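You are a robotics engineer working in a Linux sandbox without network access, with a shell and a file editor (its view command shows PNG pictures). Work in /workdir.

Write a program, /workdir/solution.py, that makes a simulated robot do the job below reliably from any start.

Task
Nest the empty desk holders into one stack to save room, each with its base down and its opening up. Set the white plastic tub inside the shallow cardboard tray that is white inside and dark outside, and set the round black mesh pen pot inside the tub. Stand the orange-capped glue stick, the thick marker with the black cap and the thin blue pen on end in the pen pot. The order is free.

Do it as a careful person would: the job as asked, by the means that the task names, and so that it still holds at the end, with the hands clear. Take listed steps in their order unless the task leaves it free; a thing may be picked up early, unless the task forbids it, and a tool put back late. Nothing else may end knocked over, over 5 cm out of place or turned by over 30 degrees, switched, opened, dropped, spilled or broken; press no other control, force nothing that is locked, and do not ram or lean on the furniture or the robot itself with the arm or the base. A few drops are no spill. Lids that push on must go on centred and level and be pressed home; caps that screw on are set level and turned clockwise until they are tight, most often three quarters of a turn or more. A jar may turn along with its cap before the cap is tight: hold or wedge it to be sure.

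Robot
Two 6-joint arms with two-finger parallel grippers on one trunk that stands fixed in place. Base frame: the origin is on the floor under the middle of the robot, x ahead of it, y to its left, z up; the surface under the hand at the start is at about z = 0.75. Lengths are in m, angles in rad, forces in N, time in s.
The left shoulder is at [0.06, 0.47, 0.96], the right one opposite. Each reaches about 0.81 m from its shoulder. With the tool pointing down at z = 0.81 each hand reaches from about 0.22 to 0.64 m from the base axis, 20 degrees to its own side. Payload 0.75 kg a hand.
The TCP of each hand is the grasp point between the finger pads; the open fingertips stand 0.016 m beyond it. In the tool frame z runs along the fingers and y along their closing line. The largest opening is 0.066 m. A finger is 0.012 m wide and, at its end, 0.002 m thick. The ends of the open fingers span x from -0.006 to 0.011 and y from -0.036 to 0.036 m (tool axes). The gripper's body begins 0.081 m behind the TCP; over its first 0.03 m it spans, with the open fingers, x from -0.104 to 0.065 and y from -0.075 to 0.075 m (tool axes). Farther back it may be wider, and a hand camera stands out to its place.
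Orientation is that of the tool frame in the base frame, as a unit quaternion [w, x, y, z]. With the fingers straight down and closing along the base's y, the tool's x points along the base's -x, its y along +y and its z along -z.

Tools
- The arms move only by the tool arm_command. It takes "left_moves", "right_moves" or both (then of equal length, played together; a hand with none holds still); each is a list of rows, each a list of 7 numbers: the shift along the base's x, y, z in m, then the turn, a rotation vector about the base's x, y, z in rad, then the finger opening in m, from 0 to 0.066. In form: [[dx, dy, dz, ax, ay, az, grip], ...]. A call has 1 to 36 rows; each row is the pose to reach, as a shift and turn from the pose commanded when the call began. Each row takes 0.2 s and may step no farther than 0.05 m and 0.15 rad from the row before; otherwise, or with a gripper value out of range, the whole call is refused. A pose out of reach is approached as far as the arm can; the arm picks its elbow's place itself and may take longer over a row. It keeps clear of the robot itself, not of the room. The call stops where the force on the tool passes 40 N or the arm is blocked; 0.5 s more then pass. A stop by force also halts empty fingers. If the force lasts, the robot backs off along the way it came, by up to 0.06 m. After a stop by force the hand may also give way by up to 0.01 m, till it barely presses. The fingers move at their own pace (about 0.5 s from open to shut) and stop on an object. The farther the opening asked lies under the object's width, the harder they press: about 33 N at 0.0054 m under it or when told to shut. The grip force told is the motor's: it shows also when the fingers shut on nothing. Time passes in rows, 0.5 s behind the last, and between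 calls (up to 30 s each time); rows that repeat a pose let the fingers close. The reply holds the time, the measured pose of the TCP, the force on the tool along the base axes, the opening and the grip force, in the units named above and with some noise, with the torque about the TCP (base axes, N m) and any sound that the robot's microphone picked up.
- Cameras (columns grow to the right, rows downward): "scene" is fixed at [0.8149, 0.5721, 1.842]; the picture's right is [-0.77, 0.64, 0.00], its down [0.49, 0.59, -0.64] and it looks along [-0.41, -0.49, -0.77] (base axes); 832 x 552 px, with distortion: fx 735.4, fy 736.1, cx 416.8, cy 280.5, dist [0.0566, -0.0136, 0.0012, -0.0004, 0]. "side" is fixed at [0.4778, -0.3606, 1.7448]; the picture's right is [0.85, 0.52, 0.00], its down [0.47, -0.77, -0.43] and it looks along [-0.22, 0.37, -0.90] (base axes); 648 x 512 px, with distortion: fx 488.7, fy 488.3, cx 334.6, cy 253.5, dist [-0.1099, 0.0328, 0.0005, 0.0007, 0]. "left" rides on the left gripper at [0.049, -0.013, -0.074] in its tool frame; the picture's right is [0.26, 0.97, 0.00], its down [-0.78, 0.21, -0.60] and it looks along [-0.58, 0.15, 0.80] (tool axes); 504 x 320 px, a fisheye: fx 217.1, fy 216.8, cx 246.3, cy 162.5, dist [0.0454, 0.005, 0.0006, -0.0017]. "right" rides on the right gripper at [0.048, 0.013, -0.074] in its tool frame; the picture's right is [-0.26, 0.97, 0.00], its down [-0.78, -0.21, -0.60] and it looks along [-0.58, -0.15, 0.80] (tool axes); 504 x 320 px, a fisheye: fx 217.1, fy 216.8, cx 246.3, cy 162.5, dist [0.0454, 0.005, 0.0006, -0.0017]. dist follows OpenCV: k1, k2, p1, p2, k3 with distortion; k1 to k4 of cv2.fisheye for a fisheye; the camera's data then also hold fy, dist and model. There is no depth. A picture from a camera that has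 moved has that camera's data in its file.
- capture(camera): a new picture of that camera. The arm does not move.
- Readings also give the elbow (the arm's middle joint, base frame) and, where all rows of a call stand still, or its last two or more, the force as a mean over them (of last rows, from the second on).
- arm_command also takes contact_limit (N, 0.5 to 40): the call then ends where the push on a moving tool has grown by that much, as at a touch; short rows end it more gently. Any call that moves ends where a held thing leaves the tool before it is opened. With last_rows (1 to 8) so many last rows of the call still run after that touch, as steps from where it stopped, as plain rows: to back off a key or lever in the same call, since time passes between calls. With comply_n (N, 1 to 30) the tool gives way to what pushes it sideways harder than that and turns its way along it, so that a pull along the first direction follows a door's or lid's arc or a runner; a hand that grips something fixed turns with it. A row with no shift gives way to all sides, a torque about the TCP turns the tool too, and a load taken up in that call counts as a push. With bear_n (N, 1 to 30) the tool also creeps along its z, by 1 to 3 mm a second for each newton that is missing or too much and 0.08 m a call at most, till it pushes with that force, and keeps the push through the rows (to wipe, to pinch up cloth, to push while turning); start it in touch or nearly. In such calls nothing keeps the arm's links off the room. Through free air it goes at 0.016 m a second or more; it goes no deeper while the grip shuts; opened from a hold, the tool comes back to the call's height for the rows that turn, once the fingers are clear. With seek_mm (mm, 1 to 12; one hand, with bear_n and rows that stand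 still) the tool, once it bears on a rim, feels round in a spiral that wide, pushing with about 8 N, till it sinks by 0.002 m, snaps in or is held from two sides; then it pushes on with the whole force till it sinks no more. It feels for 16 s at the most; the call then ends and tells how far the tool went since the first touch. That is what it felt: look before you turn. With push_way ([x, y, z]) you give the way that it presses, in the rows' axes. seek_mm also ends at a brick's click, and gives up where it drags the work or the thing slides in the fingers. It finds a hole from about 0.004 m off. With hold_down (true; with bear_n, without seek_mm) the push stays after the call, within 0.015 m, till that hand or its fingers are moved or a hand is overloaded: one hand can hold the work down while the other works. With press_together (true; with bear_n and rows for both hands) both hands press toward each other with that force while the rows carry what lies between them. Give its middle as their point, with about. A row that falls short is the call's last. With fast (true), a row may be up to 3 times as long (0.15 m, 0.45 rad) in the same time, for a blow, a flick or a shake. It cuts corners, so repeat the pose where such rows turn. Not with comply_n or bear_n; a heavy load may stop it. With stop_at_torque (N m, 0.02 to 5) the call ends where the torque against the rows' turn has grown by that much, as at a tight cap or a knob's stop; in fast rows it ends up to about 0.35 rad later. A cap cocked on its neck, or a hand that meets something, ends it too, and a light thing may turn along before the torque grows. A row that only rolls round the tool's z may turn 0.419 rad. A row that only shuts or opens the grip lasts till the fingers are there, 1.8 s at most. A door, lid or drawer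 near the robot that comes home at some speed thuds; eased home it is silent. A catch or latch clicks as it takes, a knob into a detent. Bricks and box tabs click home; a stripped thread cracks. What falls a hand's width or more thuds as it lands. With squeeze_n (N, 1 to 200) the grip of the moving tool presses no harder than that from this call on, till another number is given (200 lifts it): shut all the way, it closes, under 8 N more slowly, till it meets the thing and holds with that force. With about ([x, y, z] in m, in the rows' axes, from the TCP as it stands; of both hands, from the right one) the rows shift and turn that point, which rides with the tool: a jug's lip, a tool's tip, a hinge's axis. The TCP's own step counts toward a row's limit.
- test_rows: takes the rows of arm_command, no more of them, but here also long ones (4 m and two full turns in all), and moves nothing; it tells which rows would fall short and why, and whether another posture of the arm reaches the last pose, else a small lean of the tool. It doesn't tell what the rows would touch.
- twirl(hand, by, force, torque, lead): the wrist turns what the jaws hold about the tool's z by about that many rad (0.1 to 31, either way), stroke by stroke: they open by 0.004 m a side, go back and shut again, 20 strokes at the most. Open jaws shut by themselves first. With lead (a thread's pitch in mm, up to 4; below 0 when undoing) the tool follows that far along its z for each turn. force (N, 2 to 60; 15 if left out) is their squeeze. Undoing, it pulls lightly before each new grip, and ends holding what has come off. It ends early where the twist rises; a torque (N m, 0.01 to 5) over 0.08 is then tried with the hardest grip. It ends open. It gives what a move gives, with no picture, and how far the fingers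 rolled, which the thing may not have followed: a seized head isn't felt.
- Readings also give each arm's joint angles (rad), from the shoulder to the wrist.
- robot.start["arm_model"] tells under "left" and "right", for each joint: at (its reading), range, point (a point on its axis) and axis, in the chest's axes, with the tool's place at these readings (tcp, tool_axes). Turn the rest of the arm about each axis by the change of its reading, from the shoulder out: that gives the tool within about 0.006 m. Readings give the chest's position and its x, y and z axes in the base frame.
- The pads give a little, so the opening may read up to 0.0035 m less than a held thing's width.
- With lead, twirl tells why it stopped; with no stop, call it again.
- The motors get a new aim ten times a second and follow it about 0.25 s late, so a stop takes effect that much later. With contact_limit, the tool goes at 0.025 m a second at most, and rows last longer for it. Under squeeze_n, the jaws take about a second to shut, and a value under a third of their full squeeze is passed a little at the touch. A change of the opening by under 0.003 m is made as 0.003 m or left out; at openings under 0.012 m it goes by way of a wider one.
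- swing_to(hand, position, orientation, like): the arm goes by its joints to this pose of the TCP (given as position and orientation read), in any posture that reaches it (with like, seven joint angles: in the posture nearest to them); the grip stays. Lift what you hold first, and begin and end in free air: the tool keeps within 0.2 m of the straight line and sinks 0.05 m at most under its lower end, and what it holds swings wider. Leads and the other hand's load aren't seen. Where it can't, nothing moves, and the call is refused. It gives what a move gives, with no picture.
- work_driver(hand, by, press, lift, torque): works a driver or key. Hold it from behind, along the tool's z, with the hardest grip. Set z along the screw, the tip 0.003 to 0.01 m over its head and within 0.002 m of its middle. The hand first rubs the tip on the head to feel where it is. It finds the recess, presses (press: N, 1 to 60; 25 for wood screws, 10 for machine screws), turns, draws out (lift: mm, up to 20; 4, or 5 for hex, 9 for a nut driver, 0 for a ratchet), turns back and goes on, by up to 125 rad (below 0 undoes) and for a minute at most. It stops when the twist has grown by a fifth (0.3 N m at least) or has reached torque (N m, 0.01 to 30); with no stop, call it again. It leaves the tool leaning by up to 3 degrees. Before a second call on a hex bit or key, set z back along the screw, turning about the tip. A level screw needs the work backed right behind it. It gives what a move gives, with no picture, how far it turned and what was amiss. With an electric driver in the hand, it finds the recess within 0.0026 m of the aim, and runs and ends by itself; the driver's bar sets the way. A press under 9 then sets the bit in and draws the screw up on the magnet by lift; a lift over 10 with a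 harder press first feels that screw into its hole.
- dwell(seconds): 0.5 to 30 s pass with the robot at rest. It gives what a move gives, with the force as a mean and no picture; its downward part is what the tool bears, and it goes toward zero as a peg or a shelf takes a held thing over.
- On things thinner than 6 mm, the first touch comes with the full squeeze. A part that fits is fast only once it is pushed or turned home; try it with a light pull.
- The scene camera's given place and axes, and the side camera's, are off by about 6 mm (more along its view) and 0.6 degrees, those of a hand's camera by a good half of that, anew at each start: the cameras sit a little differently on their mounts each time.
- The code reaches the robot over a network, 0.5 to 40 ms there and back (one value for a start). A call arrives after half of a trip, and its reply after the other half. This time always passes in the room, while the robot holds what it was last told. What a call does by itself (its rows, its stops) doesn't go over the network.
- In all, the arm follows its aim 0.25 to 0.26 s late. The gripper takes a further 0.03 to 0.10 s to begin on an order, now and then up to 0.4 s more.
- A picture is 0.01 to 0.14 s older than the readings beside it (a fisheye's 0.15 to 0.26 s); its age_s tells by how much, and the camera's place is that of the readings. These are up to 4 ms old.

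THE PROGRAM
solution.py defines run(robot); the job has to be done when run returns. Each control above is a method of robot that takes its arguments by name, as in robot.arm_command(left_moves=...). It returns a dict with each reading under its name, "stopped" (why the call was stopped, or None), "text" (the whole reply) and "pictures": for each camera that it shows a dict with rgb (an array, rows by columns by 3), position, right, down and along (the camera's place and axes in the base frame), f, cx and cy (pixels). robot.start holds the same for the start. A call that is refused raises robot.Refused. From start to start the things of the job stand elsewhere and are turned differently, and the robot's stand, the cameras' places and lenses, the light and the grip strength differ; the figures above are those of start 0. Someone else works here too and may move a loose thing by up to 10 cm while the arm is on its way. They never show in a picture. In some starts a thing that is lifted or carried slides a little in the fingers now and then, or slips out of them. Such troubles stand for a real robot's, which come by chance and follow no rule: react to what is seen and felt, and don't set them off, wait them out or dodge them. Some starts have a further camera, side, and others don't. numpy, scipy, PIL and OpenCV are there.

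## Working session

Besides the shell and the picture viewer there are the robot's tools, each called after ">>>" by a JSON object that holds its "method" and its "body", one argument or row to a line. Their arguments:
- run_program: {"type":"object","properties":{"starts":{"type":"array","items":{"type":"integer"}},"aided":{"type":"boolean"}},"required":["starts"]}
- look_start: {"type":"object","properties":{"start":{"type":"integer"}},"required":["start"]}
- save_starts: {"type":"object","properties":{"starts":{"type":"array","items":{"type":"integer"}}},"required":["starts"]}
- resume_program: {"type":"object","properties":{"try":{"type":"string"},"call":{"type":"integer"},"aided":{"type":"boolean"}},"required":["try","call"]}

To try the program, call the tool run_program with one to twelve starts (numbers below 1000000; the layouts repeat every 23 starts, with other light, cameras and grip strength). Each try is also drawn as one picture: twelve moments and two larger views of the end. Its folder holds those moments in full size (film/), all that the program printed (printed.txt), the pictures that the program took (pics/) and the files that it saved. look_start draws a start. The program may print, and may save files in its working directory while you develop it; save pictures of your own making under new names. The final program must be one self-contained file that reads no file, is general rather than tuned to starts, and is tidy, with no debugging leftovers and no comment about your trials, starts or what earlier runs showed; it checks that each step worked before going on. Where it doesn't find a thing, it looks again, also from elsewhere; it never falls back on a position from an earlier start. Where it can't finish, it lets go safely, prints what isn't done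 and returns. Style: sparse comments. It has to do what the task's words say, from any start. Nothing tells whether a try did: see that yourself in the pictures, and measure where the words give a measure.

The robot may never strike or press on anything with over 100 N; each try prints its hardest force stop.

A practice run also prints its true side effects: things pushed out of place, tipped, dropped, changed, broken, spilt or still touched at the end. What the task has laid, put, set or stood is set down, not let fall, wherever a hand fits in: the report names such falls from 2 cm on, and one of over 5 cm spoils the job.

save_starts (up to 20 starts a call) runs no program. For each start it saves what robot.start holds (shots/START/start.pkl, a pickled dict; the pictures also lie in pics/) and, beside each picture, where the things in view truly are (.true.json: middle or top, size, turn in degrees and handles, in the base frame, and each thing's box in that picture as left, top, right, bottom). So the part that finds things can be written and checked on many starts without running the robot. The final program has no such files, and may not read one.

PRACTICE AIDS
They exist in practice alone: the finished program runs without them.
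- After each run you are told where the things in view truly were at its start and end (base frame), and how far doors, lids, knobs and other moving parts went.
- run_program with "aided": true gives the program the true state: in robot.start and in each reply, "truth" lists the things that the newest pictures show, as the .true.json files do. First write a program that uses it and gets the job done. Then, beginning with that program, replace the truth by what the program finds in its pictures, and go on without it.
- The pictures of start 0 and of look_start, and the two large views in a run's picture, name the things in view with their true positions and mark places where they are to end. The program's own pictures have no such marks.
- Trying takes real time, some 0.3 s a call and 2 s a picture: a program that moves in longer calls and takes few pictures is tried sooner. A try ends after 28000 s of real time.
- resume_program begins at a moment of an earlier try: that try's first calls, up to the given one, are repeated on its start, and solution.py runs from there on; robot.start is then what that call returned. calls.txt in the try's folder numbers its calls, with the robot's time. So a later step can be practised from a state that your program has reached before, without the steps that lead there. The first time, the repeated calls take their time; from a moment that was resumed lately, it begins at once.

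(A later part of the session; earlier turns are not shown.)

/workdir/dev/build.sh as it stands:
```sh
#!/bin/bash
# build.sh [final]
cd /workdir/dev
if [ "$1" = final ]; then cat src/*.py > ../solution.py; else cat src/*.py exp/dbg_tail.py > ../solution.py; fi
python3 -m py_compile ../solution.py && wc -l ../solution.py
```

>>> {"method": "run_program", "body": {
  "starts": [156,157,158,159,160,161,162,163,164,165,166,167]
}}

```text
start 156: the program ran to its end; ended at 549 s after 257 calls; force stops 0; side effects: none; picture: runs/025_start156/film.png
truly, at the start (base frame, m): white tub middle [0.444, -0.325, 0.8], turned 172.0 degrees; cardboard tray top [0.538, -0.072, 0.751], turned 87.0 degrees; pen pot middle [0.283, 0.141, 0.799], turned -17.0 degrees; white tub top [0.444, -0.325, 0.753], turned 172.0 degrees; glue stick middle [0.511, 0.186, 0.798], turned -176.0 degrees; pen pot top [0.283, 0.141, 0.754], turned -17.0 degrees; marker pen middle [0.616, 0.112, 0.759], turned 18.0 degrees; pen middle [0.462, 0.243, 0.755], turned -13.0 degrees; cardboard tray middle [0.546, -0.075, 0.773], turned 87.0 degrees; rubber stamp middle [0.546, 0.321, 0.789], turned -104.0 degrees; loose job slip middle [0.367, 0.419, 0.751], its own corners [[0.336, 0.475, 0.75], [0.325, 0.371, 0.75], [0.398, 0.363, 0.75], [0.409, 0.467, 0.75]], 100% lying open; paper scrap middle [0.437, -0.522, 0.753], turned -175.0 degrees; paper scrap middle [0.413, -0.528, 0.752], turned 156.0 degrees; paper scrap middle [0.431, -0.544, 0.751], turned -134.0 degrees; slip pad middle [0.659, 0.213, 0.754], turned -89.0 degrees
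truly, at the end (base frame, m): white tub middle [0.511, -0.04, 0.802], turned 179.0 degrees; cardboard tray top [0.538, -0.072, 0.751], turned 87.0 degrees; pen pot middle [0.472, -0.035, 0.804], turned 107.0 degrees; white tub top [0.511, -0.04, 0.754], turned 179.0 degrees; glue stick middle [0.486, -0.05, 0.807], turned 132.0 degrees; pen pot top [0.472, -0.035, 0.759], turned 107.0 degrees; marker pen middle [0.466, -0.048, 0.822], turned 95.0 degrees; pen middle [0.499, -0.035, 0.827], turned 118.0 degrees; paper scrap middle [0.413, -0.528, 0.752], turned 156.0 degrees; paper scrap middle [0.431, -0.544, 0.751], turned -134.0 degrees; paper scrap middle [0.437, -0.522, 0.753], turned -175.0 degrees; paper scrap middle [0.436, -0.483, 0.752], turned 175.0 degrees; loose job slip middle [0.367, 0.419, 0.751], its own corners [[0.336, 0.475, 0.75], [0.325, 0.371, 0.75], [0.398, 0.363, 0.75], [0.409, 0.467, 0.75]], 100% lying open; ink pad middle [0.523, 0.432, 0.757], turned -92.0 degrees; stapler arm middle [0.593, -0.632, 0.79], turned to -0.0 degrees (shut 0.0, open 5.0); staple magazine middle [0.594, -0.616, 0.774], slid to 0.0 (shut 0.0, open 0.06)
truly, parts that move: stapler arm turns from 0 (shut) to 5 (open) degrees: -0 at the start, -0 to -0 on the way, -0 at the end; staple magazine slides from 0 (shut) to 60 (open) mm: 0 at the start, 0 to 0 on the way, 0 at the end; ink pad lid turns from 0 (shut) to 178 (open) degrees: 178 at the start, 178 to 178 on the way, 178 at the end; staple carrier turns from 0 (shut) to 10 (open) degrees: -0 at the start, -0 to -0 on the way, -0 at the end; punch lever turns from 0 (shut) to 17 (open) degrees: -0 at the start, -0 to -0 on the way, -0 at the end; punch pins slides from 0 (shut) to 9 (open) mm: -0 at the start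, -0 to -0 on the way, -0 at the end

start 157: the program ran to its end; ended at 512 s after 249 calls; force stops 0; side effects: none; picture: runs/025_start157/film.png
truly, at the start (base frame, m): white tub middle [0.405, -0.237, 0.8], turned -180.0 degrees; cardboard tray top [0.434, -0.037, 0.751], turned -90.0 degrees; pen pot middle [0.337, 0.176, 0.799], turned -6.0 degrees; white tub top [0.405, -0.237, 0.753], turned -180.0 degrees; glue stick middle [0.423, 0.228, 0.798], turned 121.0 degrees; pen pot top [0.337, 0.176, 0.754], turned -6.0 degrees; marker pen middle [0.563, 0.146, 0.759], turned 7.0 degrees; pen middle [0.328, 0.312, 0.755], turned 142.0 degrees; cardboard tray middle [0.425, -0.034, 0.773], turned -90.0 degrees; rubber stamp middle [0.466, 0.364, 0.789], turned -100.0 degrees; paper scrap middle [0.418, -0.438, 0.752], turned 179.0 degrees; slip pad middle [0.587, 0.264, 0.754], turned -85.0 degrees; loose job slip middle [0.28, 0.456, 0.751], its own corners [[0.245, 0.51, 0.75], [0.242, 0.405, 0.75], [0.316, 0.403, 0.75], [0.319, 0.508, 0.75]], 100% lying open; ink pad middle [0.435, 0.472, 0.757], turned -88.0 degrees; paper scrap middle [0.423, -0.477, 0.753], turned -170.0 degrees; paper scrap middle [0.399, -0.484, 0.752], turned 160.0 degrees
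truly, at the end (base frame, m): white tub middle [0.388, -0.032, 0.802], turned 179.0 degrees; cardboard tray top [0.434, -0.036, 0.751], turned -90.0 degrees; pen pot middle [0.348, -0.034, 0.804], turned 11.0 degrees; white tub top [0.388, -0.032, 0.754], turned 179.0 degrees; glue stick middle [0.359, -0.045, 0.807], turned 127.0 degrees; pen pot top [0.348, -0.034, 0.759], turned 11.0 degrees; marker pen middle [0.329, -0.029, 0.826], turned -120.0 degrees; pen middle [0.36, -0.009, 0.829], turned -111.0 degrees; loose job slip middle [0.28, 0.456, 0.751], its own corners [[0.245, 0.51, 0.75], [0.242, 0.405, 0.75], [0.316, 0.403, 0.75], [0.319, 0.508, 0.75]], 100% lying open; paper scrap middle [0.399, -0.484, 0.752], turned 160.0 degrees; ink pad middle [0.435, 0.472, 0.757], turned -88.0 degrees; paper scrap middle [0.418, -0.499, 0.751], turned -130.0 degrees; paper scrap middle [0.423, -0.477, 0.753], turned -170.0 degrees; paper scrap middle [0.418, -0.438, 0.752], turned 179.0 degrees; rubber stamp middle [0.466, 0.364, 0.789], turned -100.0 degrees; ink pad lid middle [0.509, 0.475, 0.755], turned to 178.0 degrees (shut 0.0, open 178.0)
truly, parts that move: ink pad lid turns from 0 (shut) to 178 (open) degrees: 178 at the start, 178 to 178 on the way, 178 at the end; stapler arm turns from 0 (shut) to 5 (open) degrees: -0 at the start, -0 to -0 on the way, -0 at the end; staple magazine slides from 0 (shut) to 60 (open) mm: 0 at the start, 0 to 0 on the way, 0 at the end; staple carrier turns from 0 (shut) to 10 (open) degrees: -0 at the start, -0 to -0 on the way, -0 at the end; punch lever turns from 0 (shut) to 17 (open) degrees: -0 at the start, -0 to -0 on the way, -0 at the end; punch pins slides from 0 (shut) to 9 (open) mm: -0 at the start, -0 to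 -0 on the way, -0 at the end

start 158: the program ran to its end; ended at 518 s after 248 calls; force stops 0; side effects: none; picture: runs/025_start158/film.png
truly, at the start (base frame, m): white tub middle [0.474, -0.263, 0.8], turned -11.0 degrees; cardboard tray top [0.497, -0.009, 0.751], turned -89.0 degrees; pen pot middle [0.244, 0.254, 0.799], turned -140.0 degrees; white tub top [0.474, -0.263, 0.753], turned -11.0 degrees; glue stick middle [0.448, 0.153, 0.798], turned -154.0 degrees; pen pot top [0.244, 0.254, 0.754], turned -140.0 degrees; marker pen middle [0.527, 0.282, 0.759], turned 35.0 degrees; pen middle [0.393, 0.34, 0.755], turned 84.0 degrees; cardboard tray middle [0.489, -0.007, 0.773], turned -89.0 degrees; rubber stamp middle [0.525, 0.391, 0.789], turned -99.0 degrees; loose job slip middle [0.339, 0.472, 0.751], its own corners [[0.303, 0.525, 0.75], [0.301, 0.42, 0.75], [0.375, 0.419, 0.75], [0.377, 0.524, 0.75]], 100% lying open; ink pad middle [0.493, 0.5, 0.757], turned -87.0 degrees; slip pad middle [0.647, 0.293, 0.754], turned -84.0 degrees; ink pad lid middle [0.568, 0.504, 0.755], turned to 178.0 degrees (shut 0.0, open 178.0); loose order slip middle [0.649, 0.462, 0.75], its own corners [[0.61, 0.514, 0.75], [0.614, 0.409, 0.75], [0.688, 0.411, 0.75], [0.684, 0.516, 0.75]], 100% lying open; paper scrap middle [0.486, -0.421, 0.752], turned 180.0 degrees
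truly, at the end (base frame, m): white tub middle [0.45, -0.006, 0.802], turned 0.0 degrees; cardboard tray top [0.497, -0.009, 0.751], turned -89.0 degrees; pen pot middle [0.408, -0.01, 0.804], turned -120.0 degrees; white tub top [0.45, -0.006, 0.754], turned 0.0 degrees; glue stick middle [0.414, -0.023, 0.807], turned -161.0 degrees; pen pot top [0.408, -0.01, 0.759], turned -120.0 degrees; marker pen middle [0.401, 0.008, 0.826], turned -89.0 degrees; pen middle [0.402, -0.038, 0.826], turned -43.0 degrees; loose job slip middle [0.339, 0.472, 0.751], its own corners [[0.303, 0.525, 0.75], [0.301, 0.42, 0.75], [0.375, 0.419, 0.75], [0.377, 0.524, 0.75]], 100% lying open; paper scrap middle [0.467, -0.467, 0.752], turned 161.0 degrees; ink pad middle [0.493, 0.5, 0.757], turned -87.0 degrees; paper scrap middle [0.487, -0.482, 0.751], turned -129.0 degrees; paper scrap middle [0.491, -0.459, 0.753], turned -170.0 degrees; paper scrap middle [0.486, -0.421, 0.752], turned 180.0 degrees; rubber stamp middle [0.525, 0.391, 0.789], turned -99.0 degrees; ink pad lid middle [0.568, 0.504, 0.755], turned to 178.0 degrees (shut 0.0, open 178.0)
truly, parts that move: ink pad lid turns from 0 (shut) to 178 (open) degrees: 178 at the start, 178 to 178 on the way, 178 at the end; staple magazine slides from 0 (shut) to 60 (open) mm: 0 at the start, 0 to 0 on the way, 0 at the end; stapler arm turns from 0 (shut) to 5 (open) degrees: -0 at the start, -0 to -0 on the way, -0 at the end; staple carrier turns from 0 (shut) to 10 (open) degrees: -0 at the start, -0 to -0 on the way, -0 at the end; punch lever turns from 0 (shut) to 17 (open) degrees: -0 at the start, -0 to -0 on the way, -0 at the end

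start 159: the program ran to its end; ended at 606 s after 288 calls; force stops 0; side effects: none; picture: runs/025_start159/film.png
truly, at the start (base frame, m): white tub middle [0.396, -0.232, 0.8], turned 177.0 degrees; cardboard tray top [0.438, -0.034, 0.751], turned -93.0 degrees; pen pot middle [0.284, 0.286, 0.799], turned -136.0 degrees; white tub top [0.396, -0.232, 0.753], turned 177.0 degrees; glue stick middle [0.407, 0.287, 0.798], turned 12.0 degrees; pen pot top [0.284, 0.286, 0.754], turned -136.0 degrees; marker pen middle [0.548, 0.132, 0.759], turned -12.0 degrees; pen middle [0.457, 0.224, 0.755], turned 3.0 degrees; cardboard tray middle [0.43, -0.031, 0.773], turned -93.0 degrees; rubber stamp middle [0.497, 0.363, 0.789], turned -103.0 degrees; loose job slip middle [0.315, 0.423, 0.751], its own corners [[0.284, 0.479, 0.75], [0.274, 0.374, 0.75], [0.347, 0.367, 0.75], [0.357, 0.472, 0.75]], 100% lying open; slip pad middle [0.611, 0.256, 0.754], turned -88.0 degrees; ink pad middle [0.474, 0.474, 0.757], turned -91.0 degrees; ink pad lid middle [0.548, 0.472, 0.755], turned to 178.0 degrees (shut 0.0, open 178.0); loose order slip middle [0.624, 0.389, 0.75], its own corners [[0.589, 0.443, 0.75], [0.585, 0.339, 0.75], [0.659, 0.335, 0.75], [0.663, 0.44, 0.75]], 100% lying open
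truly, at the end (base frame, m): white tub middle [0.392, -0.024, 0.802], turned 176.0 degrees; cardboard tray top [0.438, -0.033, 0.751], turned -94.0 degrees; pen pot middle [0.353, -0.022, 0.804], turned 174.0 degrees; white tub top [0.392, -0.024, 0.754], turned 176.0 degrees; glue stick middle [0.351, -0.032, 0.807], turned -21.0 degrees; pen pot top [0.353, -0.022, 0.759], turned 174.0 degrees; marker pen middle [0.355, -0.002, 0.826], turned -125.0 degrees; pen middle [0.343, -0.014, 0.829], turned -178.0 degrees; paper scrap middle [0.37, -0.523, 0.752], turned 157.0 degrees; paper scrap middle [0.394, -0.517, 0.753], turned -174.0 degrees; paper scrap middle [0.388, -0.54, 0.751], turned -134.0 degrees; paper scrap middle [0.393, -0.478, 0.752], turned 175.0 degrees; loose job slip middle [0.315, 0.423, 0.751], its own corners [[0.284, 0.479, 0.75], [0.274, 0.374, 0.75], [0.347, 0.367, 0.75], [0.357, 0.472, 0.75]], 100% lying open; ink pad middle [0.474, 0.474, 0.757], turned -91.0 degrees; stapler arm middle [0.551, -0.626, 0.79], turned to -0.0 degrees (shut 0.0, open 5.0); rubber stamp middle [0.497, 0.363, 0.789], turned -103.0 degrees
truly, parts that move: ink pad lid turns from 0 (shut) to 178 (open) degrees: 178 at the start, 178 to 178 on the way, 178 at the end; stapler arm turns from 0 (shut) to 5 (open) degrees: -0 at the start, -0 to -0 on the way, -0 at the end; staple magazine slides from 0 (shut) to 60 (open) mm: 0 at the start, 0 to 0 on the way, 0 at the end; staple carrier turns from 0 (shut) to 10 (open) degrees: -0 at the start, -0 to -0 on the way, -0 at the end; punch lever turns from 0 (shut) to 17 (open) degrees: -0 at the start, -0 to -0 on the way, -0 at the end; punch pins slides from 0 (shut) to 9 (open) mm: -0 at the start, -0 to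 -0 on the way, -0 at the end

start 160: the program ran to its end; ended at 604 s after 281 calls; force stops 0; side effects: none; picture: runs/025_start160/film.png
truly, at the start (base frame, m): white tub middle [0.305, -0.337, 0.8], turned -7.0 degrees; cardboard tray top [0.437, -0.055, 0.751], turned -90.0 degrees; pen pot middle [0.328, 0.156, 0.799], turned 20.0 degrees; white tub top [0.305, -0.337, 0.753], turned -7.0 degrees; glue stick middle [0.519, 0.254, 0.798], turned -129.0 degrees; pen pot top [0.328, 0.156, 0.754], turned 20.0 degrees; marker pen middle [0.547, 0.135, 0.759], turned -180.0 degrees; pen middle [0.343, 0.311, 0.755], turned 154.0 degrees; loose job slip middle [0.286, 0.414, 0.751], its own corners [[0.251, 0.468, 0.75], [0.247, 0.363, 0.75], [0.321, 0.361, 0.75], [0.325, 0.466, 0.75]], 100% lying open; paper scrap middle [0.4, -0.526, 0.752], turned 160.0 degrees; paper scrap middle [0.42, -0.48, 0.752], turned 179.0 degrees; paper scrap middle [0.424, -0.519, 0.753], turned -171.0 degrees; paper scrap middle [0.419, -0.542, 0.751], turned -130.0 degrees; ink pad middle [0.441, 0.454, 0.757], turned -88.0 degrees; rubber stamp middle [0.471, 0.345, 0.789], turned -100.0 degrees; ink pad lid middle [0.515, 0.457, 0.755], turned to 178.0 degrees (shut 0.0, open 178.0)
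truly, at the end (base frame, m): white tub middle [0.39, -0.037, 0.802], turned 1.0 degrees; cardboard tray top [0.437, -0.055, 0.751], turned -90.0 degrees; pen pot middle [0.35, -0.043, 0.804], turned 25.0 degrees; white tub top [0.39, -0.037, 0.754], turned 1.0 degrees; glue stick middle [0.359, -0.057, 0.807], turned -170.0 degrees; pen pot top [0.35, -0.043, 0.759], turned 25.0 degrees; marker pen middle [0.344, -0.033, 0.826], turned -135.0 degrees; pen middle [0.362, -0.037, 0.829], turned -150.0 degrees; paper scrap middle [0.4, -0.526, 0.752], turned 160.0 degrees; paper scrap middle [0.424, -0.519, 0.753], turned -171.0 degrees; paper scrap middle [0.419, -0.542, 0.751], turned -130.0 degrees; paper scrap middle [0.42, -0.48, 0.752], turned 179.0 degrees; loose job slip middle [0.286, 0.414, 0.751], its own corners [[0.251, 0.468, 0.75], [0.247, 0.363, 0.75], [0.321, 0.361, 0.75], [0.325, 0.466, 0.75]], 100% lying open; ink pad middle [0.441, 0.454, 0.757], turned -88.0 degrees; rubber stamp middle [0.471, 0.345, 0.789], turned -100.0 degrees; ink pad lid middle [0.515, 0.457, 0.755], turned to 178.0 degrees (shut 0.0, open 178.0)
truly, parts that move: ink pad lid turns from 0 (shut) to 178 (open) degrees: 178 at the start, 178 to 178 on the way, 178 at the end; stapler arm turns from 0 (shut) to 5 (open) degrees: -0 at the start, -0 to -0 on the way, -0 at the end; staple carrier turns from 0 (shut) to 10 (open) degrees: -0 at the start, -0 to -0 on the way, -0 at the end; staple magazine slides from 0 (shut) to 60 (open) mm: 0 at the start, 0 to 0 on the way, 0 at the end; punch lever turns from 0 (shut) to 17 (open) degrees: -0 at the start, -0 to -0 on the way, -0 at the end; punch pins slides from 0 (shut) to 9 (open) mm: -0 at the start, -0 to -0 on the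 way, -0 at the end

start 161: the program ran to its end; ended at 660 s after 296 calls; force stops 0; side effects: none; picture: runs/025_start161/film.png
truly, at the start (base frame, m): white tub middle [0.324, -0.37, 0.8], turned -12.0 degrees; cardboard tray top [0.422, -0.092, 0.751], turned -95.0 degrees; pen pot middle [0.291, 0.262, 0.799], turned -107.0 degrees; white tub top [0.324, -0.37, 0.753], turned -12.0 degrees; glue stick middle [0.397, 0.234, 0.798], turned 26.0 degrees; pen pot top [0.291, 0.262, 0.754], turned -107.0 degrees; marker pen middle [0.56, 0.099, 0.759], turned -18.0 degrees; pen middle [0.383, 0.131, 0.755], turned -55.0 degrees; rubber stamp middle [0.489, 0.304, 0.789], turned -105.0 degrees; cardboard tray middle [0.413, -0.089, 0.773], turned -95.0 degrees; loose job slip middle [0.31, 0.382, 0.751], its own corners [[0.28, 0.439, 0.75], [0.267, 0.335, 0.75], [0.341, 0.326, 0.75], [0.353, 0.43, 0.75]], 100% lying open; slip pad middle [0.601, 0.194, 0.754], turned -90.0 degrees; ink pad middle [0.468, 0.415, 0.757], turned -93.0 degrees; ink pad lid middle [0.543, 0.411, 0.755], turned to 178.0 degrees (shut 0.0, open 178.0); loose order slip middle [0.618, 0.342, 0.75], its own corners [[0.584, 0.397, 0.75], [0.578, 0.292, 0.75], [0.651, 0.287, 0.75], [0.658, 0.392, 0.75]], 100% lying open
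truly, at the end (base frame, m): white tub middle [0.379, -0.054, 0.802], turned -5.0 degrees; cardboard tray top [0.422, -0.092, 0.751], turned -95.0 degrees; pen pot middle [0.345, -0.054, 0.804], turned -87.0 degrees; white tub top [0.379, -0.054, 0.754], turned -5.0 degrees; glue stick middle [0.353, -0.068, 0.807], turned 32.0 degrees; pen pot top [0.345, -0.054, 0.759], turned -87.0 degrees; marker pen middle [0.328, -0.062, 0.825], turned 56.0 degrees; pen middle [0.346, -0.041, 0.819], turned -27.0 degrees; paper scrap middle [0.344, -0.565, 0.752], turned 155.0 degrees; paper scrap middle [0.368, -0.521, 0.752], turned 174.0 degrees; paper scrap middle [0.368, -0.56, 0.753], turned -176.0 degrees; paper scrap middle [0.362, -0.582, 0.751], turned -135.0 degrees; loose job slip middle [0.31, 0.382, 0.751], its own corners [[0.28, 0.439, 0.75], [0.267, 0.335, 0.75], [0.341, 0.326, 0.75], [0.353, 0.43, 0.75]], 100% lying open; ink pad middle [0.468, 0.415, 0.757], turned -93.0 degrees; stapler arm middle [0.523, -0.671, 0.79], turned to -0.0 degrees (shut 0.0, open 5.0); staple magazine middle [0.524, -0.656, 0.774], slid to 0.0 (shut 0.0, open 0.06)
truly, parts that move: ink pad lid turns from 0 (shut) to 178 (open) degrees: 178 at the start, 178 to 178 on the way, 178 at the end; stapler arm turns from 0 (shut) to 5 (open) degrees: -0 at the start, -0 to -0 on the way, -0 at the end; staple carrier turns from 0 (shut) to 10 (open) degrees: -0 at the start, -0 to -0 on the way, -0 at the end; staple magazine slides from 0 (shut) to 60 (open) mm: 0 at the start, 0 to 0 on the way, 0 at the end; punch lever turns from 0 (shut) to 17 (open) degrees: -0 at the start, -0 to -0 on the way, -0 at the end; punch pins slides from 0 (shut) to 9 (open) mm: -0 at the start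, -0 to -0 on the way, -0 at the end
Setback: the pen pot isn't where it was.

start 162: the program ran to its end; ended at 625 s after 294 calls; force stops 3, the hardest at 40 N; side effects: none; picture: runs/025_start162/film.png
truly, at the start (base frame, m): white tub middle [0.312, -0.397, 0.8], turned -2.0 degrees; cardboard tray top [0.417, -0.127, 0.751], turned -97.0 degrees; pen pot middle [0.285, 0.212, 0.799], turned -111.0 degrees; white tub top [0.312, -0.397, 0.753], turned -2.0 degrees; glue stick middle [0.502, 0.137, 0.798], turned 147.0 degrees; pen pot top [0.285, 0.212, 0.754], turned -111.0 degrees; marker pen middle [0.566, 0.05, 0.759], turned 0.0 degrees; pen middle [0.445, 0.201, 0.755], turned 172.0 degrees; cardboard tray middle [0.409, -0.124, 0.773], turned -97.0 degrees; rubber stamp middle [0.499, 0.265, 0.789], turned -107.0 degrees; loose job slip middle [0.323, 0.344, 0.751], its own corners [[0.294, 0.402, 0.75], [0.278, 0.298, 0.75], [0.351, 0.287, 0.75], [0.367, 0.39, 0.75]], 100% lying open; slip pad middle [0.607, 0.152, 0.754], turned -92.0 degrees; ink pad middle [0.483, 0.377, 0.757], turned -95.0 degrees; ink pad lid middle [0.557, 0.371, 0.755], turned to 178.0 degrees (shut 0.0, open 178.0); loose order slip middle [0.629, 0.292, 0.75], its own corners [[0.597, 0.348, 0.75], [0.586, 0.244, 0.75], [0.66, 0.236, 0.75], [0.671, 0.341, 0.75]], 100% lying open
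truly, at the end (base frame, m): white tub middle [0.373, -0.088, 0.802], turned -7.0 degrees; cardboard tray top [0.417, -0.127, 0.751], turned -97.0 degrees; pen pot middle [0.337, -0.087, 0.804], turned -110.0 degrees; white tub top [0.373, -0.088, 0.754], turned -7.0 degrees; glue stick middle [0.348, -0.102, 0.807], turned 120.0 degrees; pen pot top [0.337, -0.087, 0.759], turned -110.0 degrees; marker pen middle [0.331, -0.074, 0.826], turned -122.0 degrees; pen middle [0.33, -0.088, 0.817], turned -164.0 degrees; paper scrap middle [0.346, -0.56, 0.752], turned 172.0 degrees; paper scrap middle [0.32, -0.603, 0.752], turned 153.0 degrees; paper scrap middle [0.345, -0.599, 0.753], turned -178.0 degrees; paper scrap middle [0.338, -0.621, 0.751], turned -137.0 degrees; loose job slip middle [0.323, 0.344, 0.751], its own corners [[0.294, 0.402, 0.75], [0.278, 0.298, 0.75], [0.351, 0.287, 0.75], [0.367, 0.39, 0.75]], 100% lying open; stapler arm middle [0.495, -0.717, 0.79], turned to -0.0 degrees (shut 0.0, open 5.0); ink pad middle [0.483, 0.377, 0.757], turned -95.0 degrees; staple magazine middle [0.497, -0.701, 0.774], slid to 0.0 (shut 0.0, open 0.06)
truly, parts that move: ink pad lid turns from 0 (shut) to 178 (open) degrees: 178 at the start, 178 to 178 on the way, 178 at the end; stapler arm turns from 0 (shut) to 5 (open) degrees: -0 at the start, -0 to -0 on the way, -0 at the end; staple magazine slides from 0 (shut) to 60 (open) mm: 0 at the start, 0 to 0 on the way, 0 at the end; staple carrier turns from 0 (shut) to 10 (open) degrees: -0 at the start, -0 to -0 on the way, -0 at the end; punch lever turns from 0 (shut) to 17 (open) degrees: -0 at the start, -0 to -0 on the way, -0 at the end; punch pins slides from 0 (shut) to 9 (open) mm: -0 at the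 start, -0 to -0 on the way, -0 at the end
Setback: the left arm was stopped.
Setback: the left arm was stopped.
Setback: the left arm was stopped.

start 163: the program ran to its end; ended at 774 s after 337 calls; force stops 0; side effects: none; picture: runs/025_start163/film.png
truly, at the start (base frame, m): white tub middle [0.406, -0.205, 0.8], turned 9.0 degrees; cardboard tray top [0.47, 0.054, 0.751], turned -83.0 degrees; pen pot middle [0.272, 0.239, 0.799], turned -36.0 degrees; white tub top [0.406, -0.205, 0.753], turned 9.0 degrees; glue stick middle [0.496, 0.313, 0.798], turned 89.0 degrees; pen pot top [0.272, 0.239, 0.754], turned -36.0 degrees; marker pen middle [0.534, 0.25, 0.759], turned -154.0 degrees; pen middle [0.403, 0.365, 0.755], turned 27.0 degrees; rubber stamp middle [0.458, 0.455, 0.789], turned -93.0 degrees; cardboard tray middle [0.461, 0.055, 0.773], turned -83.0 degrees; ink pad middle [0.416, 0.56, 0.757], turned -81.0 degrees; slip pad middle [0.589, 0.369, 0.754], turned -78.0 degrees; loose job slip middle [0.266, 0.506, 0.751], its own corners [[0.225, 0.555, 0.75], [0.234, 0.451, 0.75], [0.307, 0.457, 0.75], [0.299, 0.561, 0.75]], 100% lying open; ink pad lid middle [0.489, 0.571, 0.755], turned to 178.0 degrees (shut 0.0, open 178.0); loose order slip middle [0.576, 0.527, 0.75], its own corners [[0.532, 0.574, 0.75], [0.546, 0.47, 0.75], [0.62, 0.48, 0.75], [0.606, 0.584, 0.75]], 100% lying open; punch lever middle [0.8, 0.252, 0.805], turned to -0.0 degrees (shut 0.0, open 17.0)
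truly, at the end (base frame, m): white tub middle [0.422, 0.002, 0.802], turned 13.0 degrees; cardboard tray top [0.47, 0.052, 0.751], turned -83.0 degrees; pen pot middle [0.387, -0.006, 0.804], turned -61.0 degrees; white tub top [0.422, 0.002, 0.754], turned 13.0 degrees; glue stick middle [0.391, -0.021, 0.807], turned 43.0 degrees; marker pen middle [0.383, 0.006, 0.826], turned -168.0 degrees; pen middle [0.36, -0.009, 0.829], turned 27.0 degrees; loose job slip middle [0.266, 0.506, 0.751], its own corners [[0.225, 0.555, 0.75], [0.234, 0.451, 0.75], [0.307, 0.457, 0.75], [0.299, 0.561, 0.75]], 100% lying open; ink pad middle [0.416, 0.56, 0.757], turned -81.0 degrees; rubber stamp middle [0.458, 0.455, 0.789], turned -93.0 degrees; ink pad lid middle [0.489, 0.571, 0.755], turned to 178.0 degrees (shut 0.0, open 178.0); paper scrap middle [0.486, -0.416, 0.752], turned 167.0 degrees; paper scrap middle [0.507, -0.429, 0.751], turned -124.0 degrees; paper scrap middle [0.509, -0.406, 0.753], turned -164.0 degrees; paper scrap middle [0.5, -0.368, 0.752], turned -174.0 degrees; loose order slip middle [0.576, 0.527, 0.75], its own corners [[0.532, 0.574, 0.75], [0.546, 0.47, 0.75], [0.62, 0.48, 0.75], [0.606, 0.584, 0.75]], 100% lying open
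truly, parts that move: ink pad lid turns from 0 (shut) to 178 (open) degrees: 178 at the start, 178 to 178 on the way, 178 at the end; punch lever turns from 0 (shut) to 17 (open) degrees: -0 at the start, -0 to -0 on the way, -0 at the end; staple magazine slides from 0 (shut) to 60 (open) mm: 0 at the start, 0 to 0 on the way, 0 at the end; stapler arm turns from 0 (shut) to 5 (open) degrees: -0 at the start, -0 to -0 on the way, -0 at the end; staple carrier turns from 0 (shut) to 10 (open) degrees: -0 at the start, -0 to -0 on the way, -0 at the end; punch pins slides from 0 (shut) to 9 (open) mm: -0 at the start, -0 to -0 on the way, -0 at the end
Setback: the pen pot slipped out of the fingers.
Setback: the marker slipped out of the fingers.
Setback: the blue pen isn't where it was.

start 164: the program ran to its end; ended at 529 s after 252 calls; force stops 0; side effects: none; picture: runs/025_start164/film.png
truly, at the start (base frame, m): white tub middle [0.358, -0.268, 0.8], turned 176.0 degrees; cardboard tray top [0.459, -0.001, 0.751], turned -90.0 degrees; pen pot middle [0.272, 0.334, 0.799], turned -174.0 degrees; white tub top [0.358, -0.268, 0.753], turned 176.0 degrees; glue stick middle [0.559, 0.174, 0.798], turned 4.0 degrees; pen pot top [0.272, 0.334, 0.754], turned -174.0 degrees; marker pen middle [0.524, 0.274, 0.759], turned 76.0 degrees; pen middle [0.404, 0.325, 0.755], turned -140.0 degrees; rubber stamp middle [0.497, 0.399, 0.789], turned -100.0 degrees; loose job slip middle [0.313, 0.451, 0.751], its own corners [[0.278, 0.505, 0.75], [0.273, 0.4, 0.75], [0.347, 0.397, 0.75], [0.352, 0.502, 0.75]], 100% lying open; ink pad middle [0.468, 0.508, 0.757], turned -88.0 degrees; cardboard tray middle [0.451, 0.002, 0.773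], turned -90.0 degrees; ink pad lid middle [0.542, 0.51, 0.755], turned to 178.0 degrees (shut 0.0, open 178.0); slip pad middle [0.617, 0.298, 0.754], turned -85.0 degrees; loose order slip middle [0.623, 0.434, 0.75], its own corners [[0.585, 0.486, 0.75], [0.586, 0.381, 0.75], [0.66, 0.382, 0.75], [0.659, 0.487, 0.75]], 100% lying open
truly, at the end (base frame, m): white tub middle [0.431, 0.004, 0.802], turned 178.0 degrees; cardboard tray top [0.459, -0.001, 0.751], turned -90.0 degrees; pen pot middle [0.391, 0.01, 0.804], turned -147.0 degrees; white tub top [0.431, 0.004, 0.754], turned 178.0 degrees; glue stick middle [0.403, 0.004, 0.807], turned -1.0 degrees; pen pot top [0.391, 0.01, 0.759], turned -147.0 degrees; marker pen middle [0.408, 0.024, 0.825], turned 174.0 degrees; pen middle [0.386, 0.017, 0.818], turned 79.0 degrees; loose job slip middle [0.313, 0.451, 0.751], its own corners [[0.278, 0.505, 0.75], [0.273, 0.4, 0.75], [0.347, 0.397, 0.75], [0.352, 0.502, 0.75]], 100% lying open; paper scrap middle [0.417, -0.49, 0.752], turned 160.0 degrees; paper scrap middle [0.437, -0.506, 0.751], turned -131.0 degrees; paper scrap middle [0.441, -0.484, 0.753], turned -171.0 degrees; paper scrap middle [0.438, -0.445, 0.752], turned 178.0 degrees; ink pad middle [0.468, 0.508, 0.757], turned -88.0 degrees; rubber stamp middle [0.497, 0.399, 0.789], turned -100.0 degrees; ink pad lid middle [0.542, 0.51, 0.755], turned to 178.0 degrees (shut 0.0, open 178.0)
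truly, parts that move: ink pad lid turns from 0 (shut) to 178 (open) degrees: 178 at the start, 178 to 178 on the way, 178 at the end; stapler arm turns from 0 (shut) to 5 (open) degrees: -0 at the start, -0 to -0 on the way, -0 at the end; staple magazine slides from 0 (shut) to 60 (open) mm: 0 at the start, 0 to 0 on the way, 0 at the end; punch lever turns from 0 (shut) to 17 (open) degrees: -0 at the start, -0 to -0 on the way, -0 at the end; staple carrier turns from 0 (shut) to 10 (open) degrees: -0 at the start, -0 to -0 on the way, -0 at the end; punch pins slides from 0 (shut) to 9 (open) mm: -0 at the start, -0 to -0 on the way, -0 at the end

start 165: the program ran to its end; ended at 527 s after 250 calls; force stops 0; side effects: none; picture: runs/025_start165/film.png
truly, at the start (base frame, m): white tub middle [0.501, -0.282, 0.8], turned -176.0 degrees; cardboard tray top [0.439, -0.007, 0.751], turned -93.0 degrees; pen pot middle [0.251, 0.3, 0.799], turned -60.0 degrees; white tub top [0.501, -0.282, 0.753], turned -176.0 degrees; glue stick middle [0.392, 0.233, 0.798], turned -90.0 degrees; pen pot top [0.251, 0.3, 0.754], turned -60.0 degrees; marker pen middle [0.586, 0.169, 0.759], turned 163.0 degrees; pen middle [0.422, 0.359, 0.755], turned 78.0 degrees; rubber stamp middle [0.496, 0.391, 0.789], turned -103.0 degrees; cardboard tray middle [0.431, -0.003, 0.773], turned -93.0 degrees; loose job slip middle [0.315, 0.455, 0.751], its own corners [[0.283, 0.511, 0.75], [0.273, 0.406, 0.75], [0.347, 0.4, 0.75], [0.356, 0.504, 0.75]], 100% lying open; slip pad middle [0.611, 0.284, 0.754], turned -88.0 degrees; ink pad middle [0.472, 0.501, 0.757], turned -91.0 degrees; ink pad lid middle [0.547, 0.5, 0.755], turned to 178.0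 degrees (shut 0.0, open 178.0); loose order slip middle [0.623, 0.423, 0.75], its own corners [[0.588, 0.477, 0.75], [0.584, 0.372, 0.75], [0.658, 0.369, 0.75], [0.662, 0.474, 0.75]], 100% lying open; paper scrap middle [0.396, -0.446, 0.752], turned 176.0 degrees
truly, at the end (base frame, m): white tub middle [0.431, 0.0, 0.802], turned 179.0 degrees; cardboard tray top [0.439, -0.007, 0.751], turned -93.0 degrees; pen pot middle [0.394, -0.002, 0.804], turned -30.0 degrees; white tub top [0.431, 0.0, 0.754], turned 179.0 degrees; glue stick middle [0.401, -0.014, 0.807], turned -111.0 degrees; pen pot top [0.394, -0.002, 0.759], turned -30.0 degrees; marker pen middle [0.381, -0.004, 0.821], turned -107.0 degrees; pen middle [0.391, 0.01, 0.819], turned -10.0 degrees; paper scrap middle [0.373, -0.491, 0.752], turned 157.0 degrees; loose job slip middle [0.315, 0.455, 0.751], its own corners [[0.283, 0.511, 0.75], [0.273, 0.406, 0.75], [0.347, 0.4, 0.75], [0.356, 0.504, 0.75]], 100% lying open; paper scrap middle [0.391, -0.507, 0.751], turned -133.0 degrees; paper scrap middle [0.397, -0.485, 0.753], turned -174.0 degrees; paper scrap middle [0.396, -0.446, 0.752], turned 176.0 degrees; ink pad middle [0.472, 0.501, 0.757], turned -91.0 degrees; rubber stamp middle [0.496, 0.391, 0.789], turned -103.0 degrees; stapler arm middle [0.554, -0.593, 0.79], turned to -0.0 degrees (shut 0.0, open 5.0)
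truly, parts that move: ink pad lid turns from 0 (shut) to 178 (open) degrees: 178 at the start, 178 to 178 on the way, 178 at the end; stapler arm turns from 0 (shut) to 5 (open) degrees: -0 at the start, -0 to -0 on the way, -0 at the end; staple carrier turns from 0 (shut) to 10 (open) degrees: -0 at the start, -0 to -0 on the way, -0 at the end; staple magazine slides from 0 (shut) to 60 (open) mm: 0 at the start, 0 to 0 on the way, 0 at the end; punch lever turns from 0 (shut) to 17 (open) degrees: -0 at the start, -0 to -0 on the way, -0 at the end; punch pins slides from 0 (shut) to 9 (open) mm: -0 at the start, -0 to -0 on the way, -0 at the end

start 166: the program ran to its end; ended at 551 s after 265 calls; force stops 0; side effects: none; picture: runs/025_start166/film.png
truly, at the start (base frame, m): white tub middle [0.486, -0.205, 0.8], turned -174.0 degrees; cardboard tray top [0.496, -0.003, 0.751], turned -84.0 degrees; pen pot middle [0.223, 0.237, 0.799], turned -62.0 degrees; white tub top [0.486, -0.205, 0.753], turned -174.0 degrees; glue stick middle [0.339, 0.153, 0.798], turned -70.0 degrees; pen pot top [0.223, 0.237, 0.754], turned -62.0 degrees; marker pen middle [0.609, 0.216, 0.759], turned -170.0 degrees; pen middle [0.353, 0.279, 0.755], turned 116.0 degrees; rubber stamp middle [0.49, 0.398, 0.789], turned -94.0 degrees; cardboard tray middle [0.487, -0.001, 0.773], turned -84.0 degrees; ink pad middle [0.449, 0.504, 0.757], turned -82.0 degrees; loose job slip middle [0.297, 0.464, 0.751], its own corners [[0.256, 0.514, 0.75], [0.264, 0.409, 0.75], [0.337, 0.414, 0.75], [0.33, 0.519, 0.75]], 100% lying open; ink pad lid middle [0.522, 0.514, 0.755], turned to 178.0 degrees (shut 0.0, open 178.0); slip pad middle [0.619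, 0.311, 0.754], turned -79.0 degrees; loose order slip middle [0.607, 0.481, 0.75], its own corners [[0.564, 0.528, 0.75], [0.576, 0.424, 0.75], [0.65, 0.433, 0.75], [0.637, 0.537, 0.75]], 100% lying open
truly, at the end (base frame, m): white tub middle [0.45, -0.001, 0.802], turned -175.0 degrees; cardboard tray top [0.496, -0.003, 0.751], turned -84.0 degrees; pen pot middle [0.413, -0.004, 0.804], turned -30.0 degrees; white tub top [0.45, -0.001, 0.754], turned -175.0 degrees; glue stick middle [0.422, -0.014, 0.807], turned -86.0 degrees; pen pot top [0.413, -0.004, 0.759], turned -30.0 degrees; marker pen middle [0.434, 0.002, 0.826], turned -39.0 degrees; pen middle [0.411, 0.008, 0.819], turned 38.0 degrees; loose job slip middle [0.297, 0.464, 0.751], its own corners [[0.256, 0.514, 0.75], [0.264, 0.409, 0.75], [0.337, 0.414, 0.75], [0.33, 0.519, 0.75]], 100% lying open; ink pad middle [0.449, 0.504, 0.757], turned -82.0 degrees; rubber stamp middle [0.49, 0.398, 0.789], turned -94.0 degrees; paper scrap middle [0.504, -0.461, 0.752], turned 166.0 degrees; ink pad lid middle [0.522, 0.514, 0.755], turned to 178.0 degrees (shut 0.0, open 178.0); paper scrap middle [0.525, -0.474, 0.751], turned -124.0 degrees; paper scrap middle [0.527, -0.451, 0.753], turned -165.0 degrees; paper scrap middle [0.52, -0.413, 0.752], turned -175.0 degrees
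truly, parts that move: ink pad lid turns from 0 (shut) to 178 (open) degrees: 178 at the start, 178 to 178 on the way, 178 at the end; staple magazine slides from 0 (shut) to 60 (open) mm: 0 at the start, 0 to 0 on the way, 0 at the end; stapler arm turns from 0 (shut) to 5 (open) degrees: -0 at the start, -0 to -0 on the way, -0 at the end; staple carrier turns from 0 (shut) to 10 (open) degrees: -0 at the start, -0 to -0 on the way, -0 at the end; punch lever turns from 0 (shut) to 17 (open) degrees: -0 at the start, -0 to -0 on the way, -0 at the end; punch pins slides from 0 (shut) to 9 (open) mm: -0 at the start, -0 to -0 on the way, -0 at the end
Setback: the marker isn't where it was.

start 167: the program ran to its end; ended at 573 s after 262 calls; force stops 0; side effects: none; picture: runs/025_start167/film.png
truly, at the start (base frame, m): white tub middle [0.462, -0.169, 0.8], turned -177.0 degrees; cardboard tray top [0.48, 0.033, 0.751], turned -87.0 degrees; pen pot middle [0.281, 0.237, 0.799], turned -124.0 degrees; white tub top [0.462, -0.169, 0.753], turned -177.0 degrees; glue stick middle [0.515, 0.273, 0.798], turned 84.0 degrees; pen pot top [0.281, 0.237, 0.754], turned -124.0 degrees; marker pen middle [0.53, 0.214, 0.759], turned 21.0 degrees; pen middle [0.392, 0.377, 0.755], turned -5.0 degrees; rubber stamp middle [0.493, 0.434, 0.789], turned -97.0 degrees; loose job slip middle [0.304, 0.488, 0.751], its own corners [[0.266, 0.539, 0.75], [0.269, 0.434, 0.75], [0.342, 0.436, 0.75], [0.34, 0.541, 0.75]], 100% lying open; cardboard tray middle [0.472, 0.035, 0.773], turned -87.0 degrees; ink pad middle [0.457, 0.541, 0.757], turned -85.0 degrees; slip pad middle [0.618, 0.341, 0.754], turned -82.0 degrees; ink pad lid middle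 [0.53, 0.548, 0.755], turned to 178.0 degrees (shut 0.0, open 178.0); loose order slip middle [0.615, 0.49, 0.75], its own corners [[0.574, 0.54, 0.75], [0.582, 0.435, 0.75], [0.655, 0.44, 0.75], [0.648, 0.545, 0.75]], 100% lying open
truly, at the end (base frame, m): white tub middle [0.432, 0.021, 0.802], turned -178.0 degrees; cardboard tray top [0.48, 0.034, 0.751], turned -87.0 degrees; pen pot middle [0.395, 0.019, 0.804], turned -81.0 degrees; white tub top [0.432, 0.021, 0.754], turned -178.0 degrees; glue stick middle [0.407, 0.013, 0.807], turned 84.0 degrees; pen pot top [0.395, 0.019, 0.759], turned -81.0 degrees; marker pen middle [0.398, 0.039, 0.826], turned -109.0 degrees; pen middle [0.368, 0.025, 0.829], turned -37.0 degrees; loose job slip middle [0.304, 0.488, 0.751], its own corners [[0.266, 0.539, 0.75], [0.269, 0.434, 0.75], [0.342, 0.436, 0.75], [0.34, 0.541, 0.75]], 100% lying open; ink pad middle [0.457, 0.541, 0.757], turned -85.0 degrees; rubber stamp middle [0.493, 0.434, 0.789], turned -97.0 degrees; paper scrap middle [0.469, -0.446, 0.752], turned 163.0 degrees; paper scrap middle [0.489, -0.46, 0.751], turned -127.0 degrees; paper scrap middle [0.492, -0.437, 0.753], turned -168.0 degrees; paper scrap middle [0.486, -0.399, 0.752], turned -178.0 degrees; ink pad lid middle [0.53, 0.548, 0.755], turned to 178.0 degrees (shut 0.0, open 178.0)
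truly, parts that move: ink pad lid turns from 0 (shut) to 178 (open) degrees: 178 at the start, 178 to 178 on the way, 178 at the end; staple magazine slides from 0 (shut) to 60 (open) mm: 0 at the start, 0 to 0 on the way, 0 at the end; stapler arm turns from 0 (shut) to 5 (open) degrees: -0 at the start, -0 to -0 on the way, -0 at the end; punch lever turns from 0 (shut) to 17 (open) degrees: -0 at the start, -0 to -0 on the way, -0 at the end; punch pins slides from 0 (shut) to 9 (open) mm: -0 at the start, -0 to -0 on the way, -0 at the end
Setback: the marker isn't where it was.
```

```bash
cd /workdir; cp solution.py dev/final_025.py; cd runs/025_start162; ls; ls pics | wc -l; head -5 calls.txt | cut -c1-250; grep -n -i -B4 -A3 "stop" calls.txt | cut -c1-260 | head -60
```

```text
calls.txt
film
film.png
pics
printed.txt
solution.py
184
1 4.6 s arm_command
2 6.5 s arm_command
3 6.5 s capture
4 8.2 s arm_command
5 8.2 s capture
```

View /workdir/runs/025_start162/film.png

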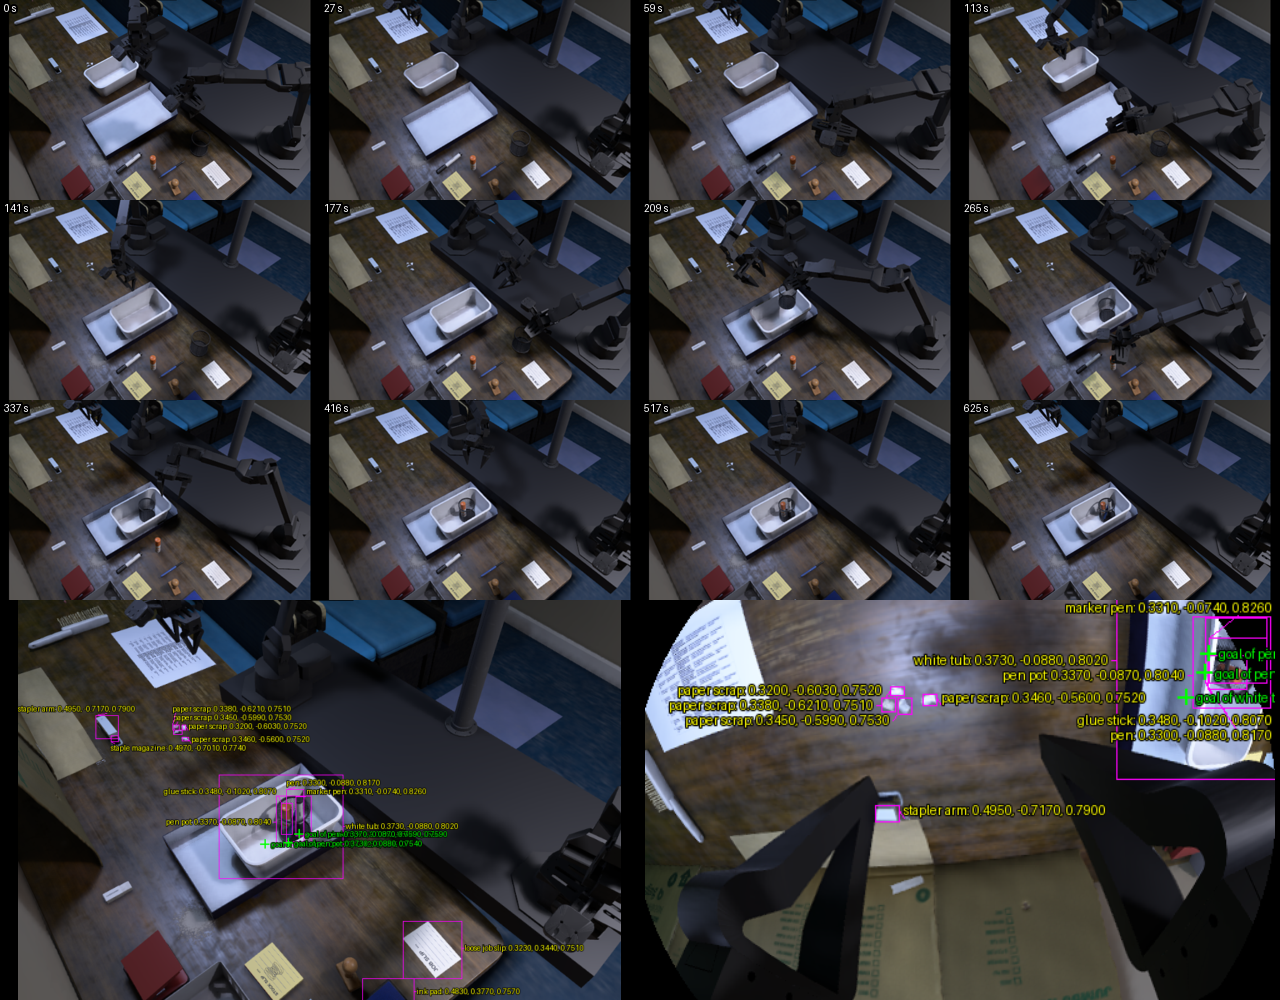

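```bash
cd /workdir; sed -n 108,160p runs/025_start162/calls.txt | paste - - - - | cut -c1-160; dev/build.sh
```

```text
108 236.3 s capture	109 240.0 s arm_command	110 240.1 s capture	111 243.0 s arm_command
112 243.0 s capture	113 250.8 s arm_command	114 252.1 s arm_command	115 252.1 s capture
116 261.1 s arm_command	117 261.1 s capture	118 263.2 s arm_command	119 263.3 s capture
120 265.4 s arm_command	121 266.8 s arm_command	122 268.3 s arm_command	123 269.8 s arm_command
124 271.3 s arm_command	125 273.2 s arm_command	126 277.2 s arm_command	127 282.2 s arm_command
128 282.2 s capture	129 282.2 s capture	130 288.4 s arm_command	131 288.4 s capture
132 290.2 s arm_command	133 290.2 s capture	134 290.2 s capture	135 294.8 s arm_command
136 294.8 s capture	137 297.5 s arm_command	138 299.1 s arm_command	139 300.6 s arm_command
140 302.1 s arm_command	141 306.5 s arm_command	142 308.0 s arm_command	143 309.5 s arm_command
144 311.0 s arm_command	145 312.5 s arm_command	146 314.2 s arm_command	147 315.9 s arm_command
148 317.1 s arm_command	149 318.6 s arm_command	150 320.7 s arm_command	151 324.6 s arm_command
152 326.9 s arm_command	153 327.0 s capture	154 330.5 s arm_command	155 330.5 s capture
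156 336.9 s arm_command	157 336.9 s capture	158 340.1 s arm_command	159 340.1 s capture
160 350.8 s arm_command			
1613 ../solution.py
```

>>> {"method": "run_program", "body": {
  "starts": [162],
  "aided": true
}}

```text
start 162: the program ran to its end; ended at 539 s after 249 calls; force stops 0; side effects: none; picture: runs/026_start162/film.png
truly, at the start (base frame, m): white tub middle [0.312, -0.397, 0.8], turned -2.0 degrees; cardboard tray top [0.417, -0.127, 0.751], turned -97.0 degrees; pen pot middle [0.285, 0.212, 0.799], turned -111.0 degrees; white tub top [0.312, -0.397, 0.753], turned -2.0 degrees; glue stick middle [0.502, 0.137, 0.798], turned 147.0 degrees; pen pot top [0.285, 0.212, 0.754], turned -111.0 degrees; marker pen middle [0.566, 0.05, 0.759], turned 0.0 degrees; pen middle [0.445, 0.201, 0.755], turned 172.0 degrees; cardboard tray middle [0.409, -0.124, 0.773], turned -97.0 degrees; rubber stamp middle [0.499, 0.265, 0.789], turned -107.0 degrees; loose job slip middle [0.323, 0.344, 0.751], its own corners [[0.294, 0.402, 0.75], [0.278, 0.298, 0.75], [0.351, 0.287, 0.75], [0.367, 0.39, 0.75]], 100% lying open; slip pad middle [0.607, 0.152, 0.754], turned -92.0 degrees; ink pad middle [0.483, 0.377, 0.757], turned -95.0 degrees; ink pad lid middle [0.557, 0.371, 0.755], turned to 178.0 degrees (shut 0.0, open 178.0); loose order slip middle [0.629, 0.292, 0.75], its own corners [[0.597, 0.348, 0.75], [0.586, 0.244, 0.75], [0.66, 0.236, 0.75], [0.671, 0.341, 0.75]], 100% lying open
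truly, at the end (base frame, m): white tub middle [0.372, -0.087, 0.802], turned -7.0 degrees; cardboard tray top [0.417, -0.127, 0.751], turned -97.0 degrees; pen pot middle [0.335, -0.088, 0.804], turned -114.0 degrees; white tub top [0.372, -0.087, 0.754], turned -7.0 degrees; glue stick middle [0.343, -0.106, 0.807], turned 151.0 degrees; marker pen middle [0.356, -0.09, 0.825], turned 152.0 degrees; pen middle [0.339, -0.079, 0.818], turned 17.0 degrees; paper scrap middle [0.346, -0.56, 0.752], turned 172.0 degrees; paper scrap middle [0.32, -0.603, 0.752], turned 153.0 degrees; paper scrap middle [0.345, -0.599, 0.753], turned -178.0 degrees; paper scrap middle [0.338, -0.621, 0.751], turned -137.0 degrees; loose job slip middle [0.323, 0.344, 0.751], its own corners [[0.294, 0.402, 0.75], [0.278, 0.298, 0.75], [0.351, 0.287, 0.75], [0.367, 0.39, 0.75]], 100% lying open; ink pad middle [0.483, 0.377, 0.757], turned -95.0 degrees; stapler arm middle [0.495, -0.717, 0.79], turned to -0.0 degrees (shut 0.0, open 5.0); staple magazine middle [0.497, -0.701, 0.774], slid to 0.0 (shut 0.0, open 0.06); staple carrier middle [0.495, -0.718, 0.778], turned to -0.0 degrees (shut 0.0, open 10.0)
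truly, parts that move: ink pad lid turns from 0 (shut) to 178 (open) degrees: 178 at the start, 178 to 178 on the way, 178 at the end; stapler arm turns from 0 (shut) to 5 (open) degrees: -0 at the start, -0 to -0 on the way, -0 at the end; staple magazine slides from 0 (shut) to 60 (open) mm: 0 at the start, 0 to 0 on the way, 0 at the end; staple carrier turns from 0 (shut) to 10 (open) degrees: -0 at the start, -0 to -0 on the way, -0 at the end; punch lever turns from 0 (shut) to 17 (open) degrees: -0 at the start, -0 to -0 on the way, -0 at the end; punch pins slides from 0 (shut) to 9 (open) mm: -0 at the start, -0 to -0 on the way, -0 at the end
```

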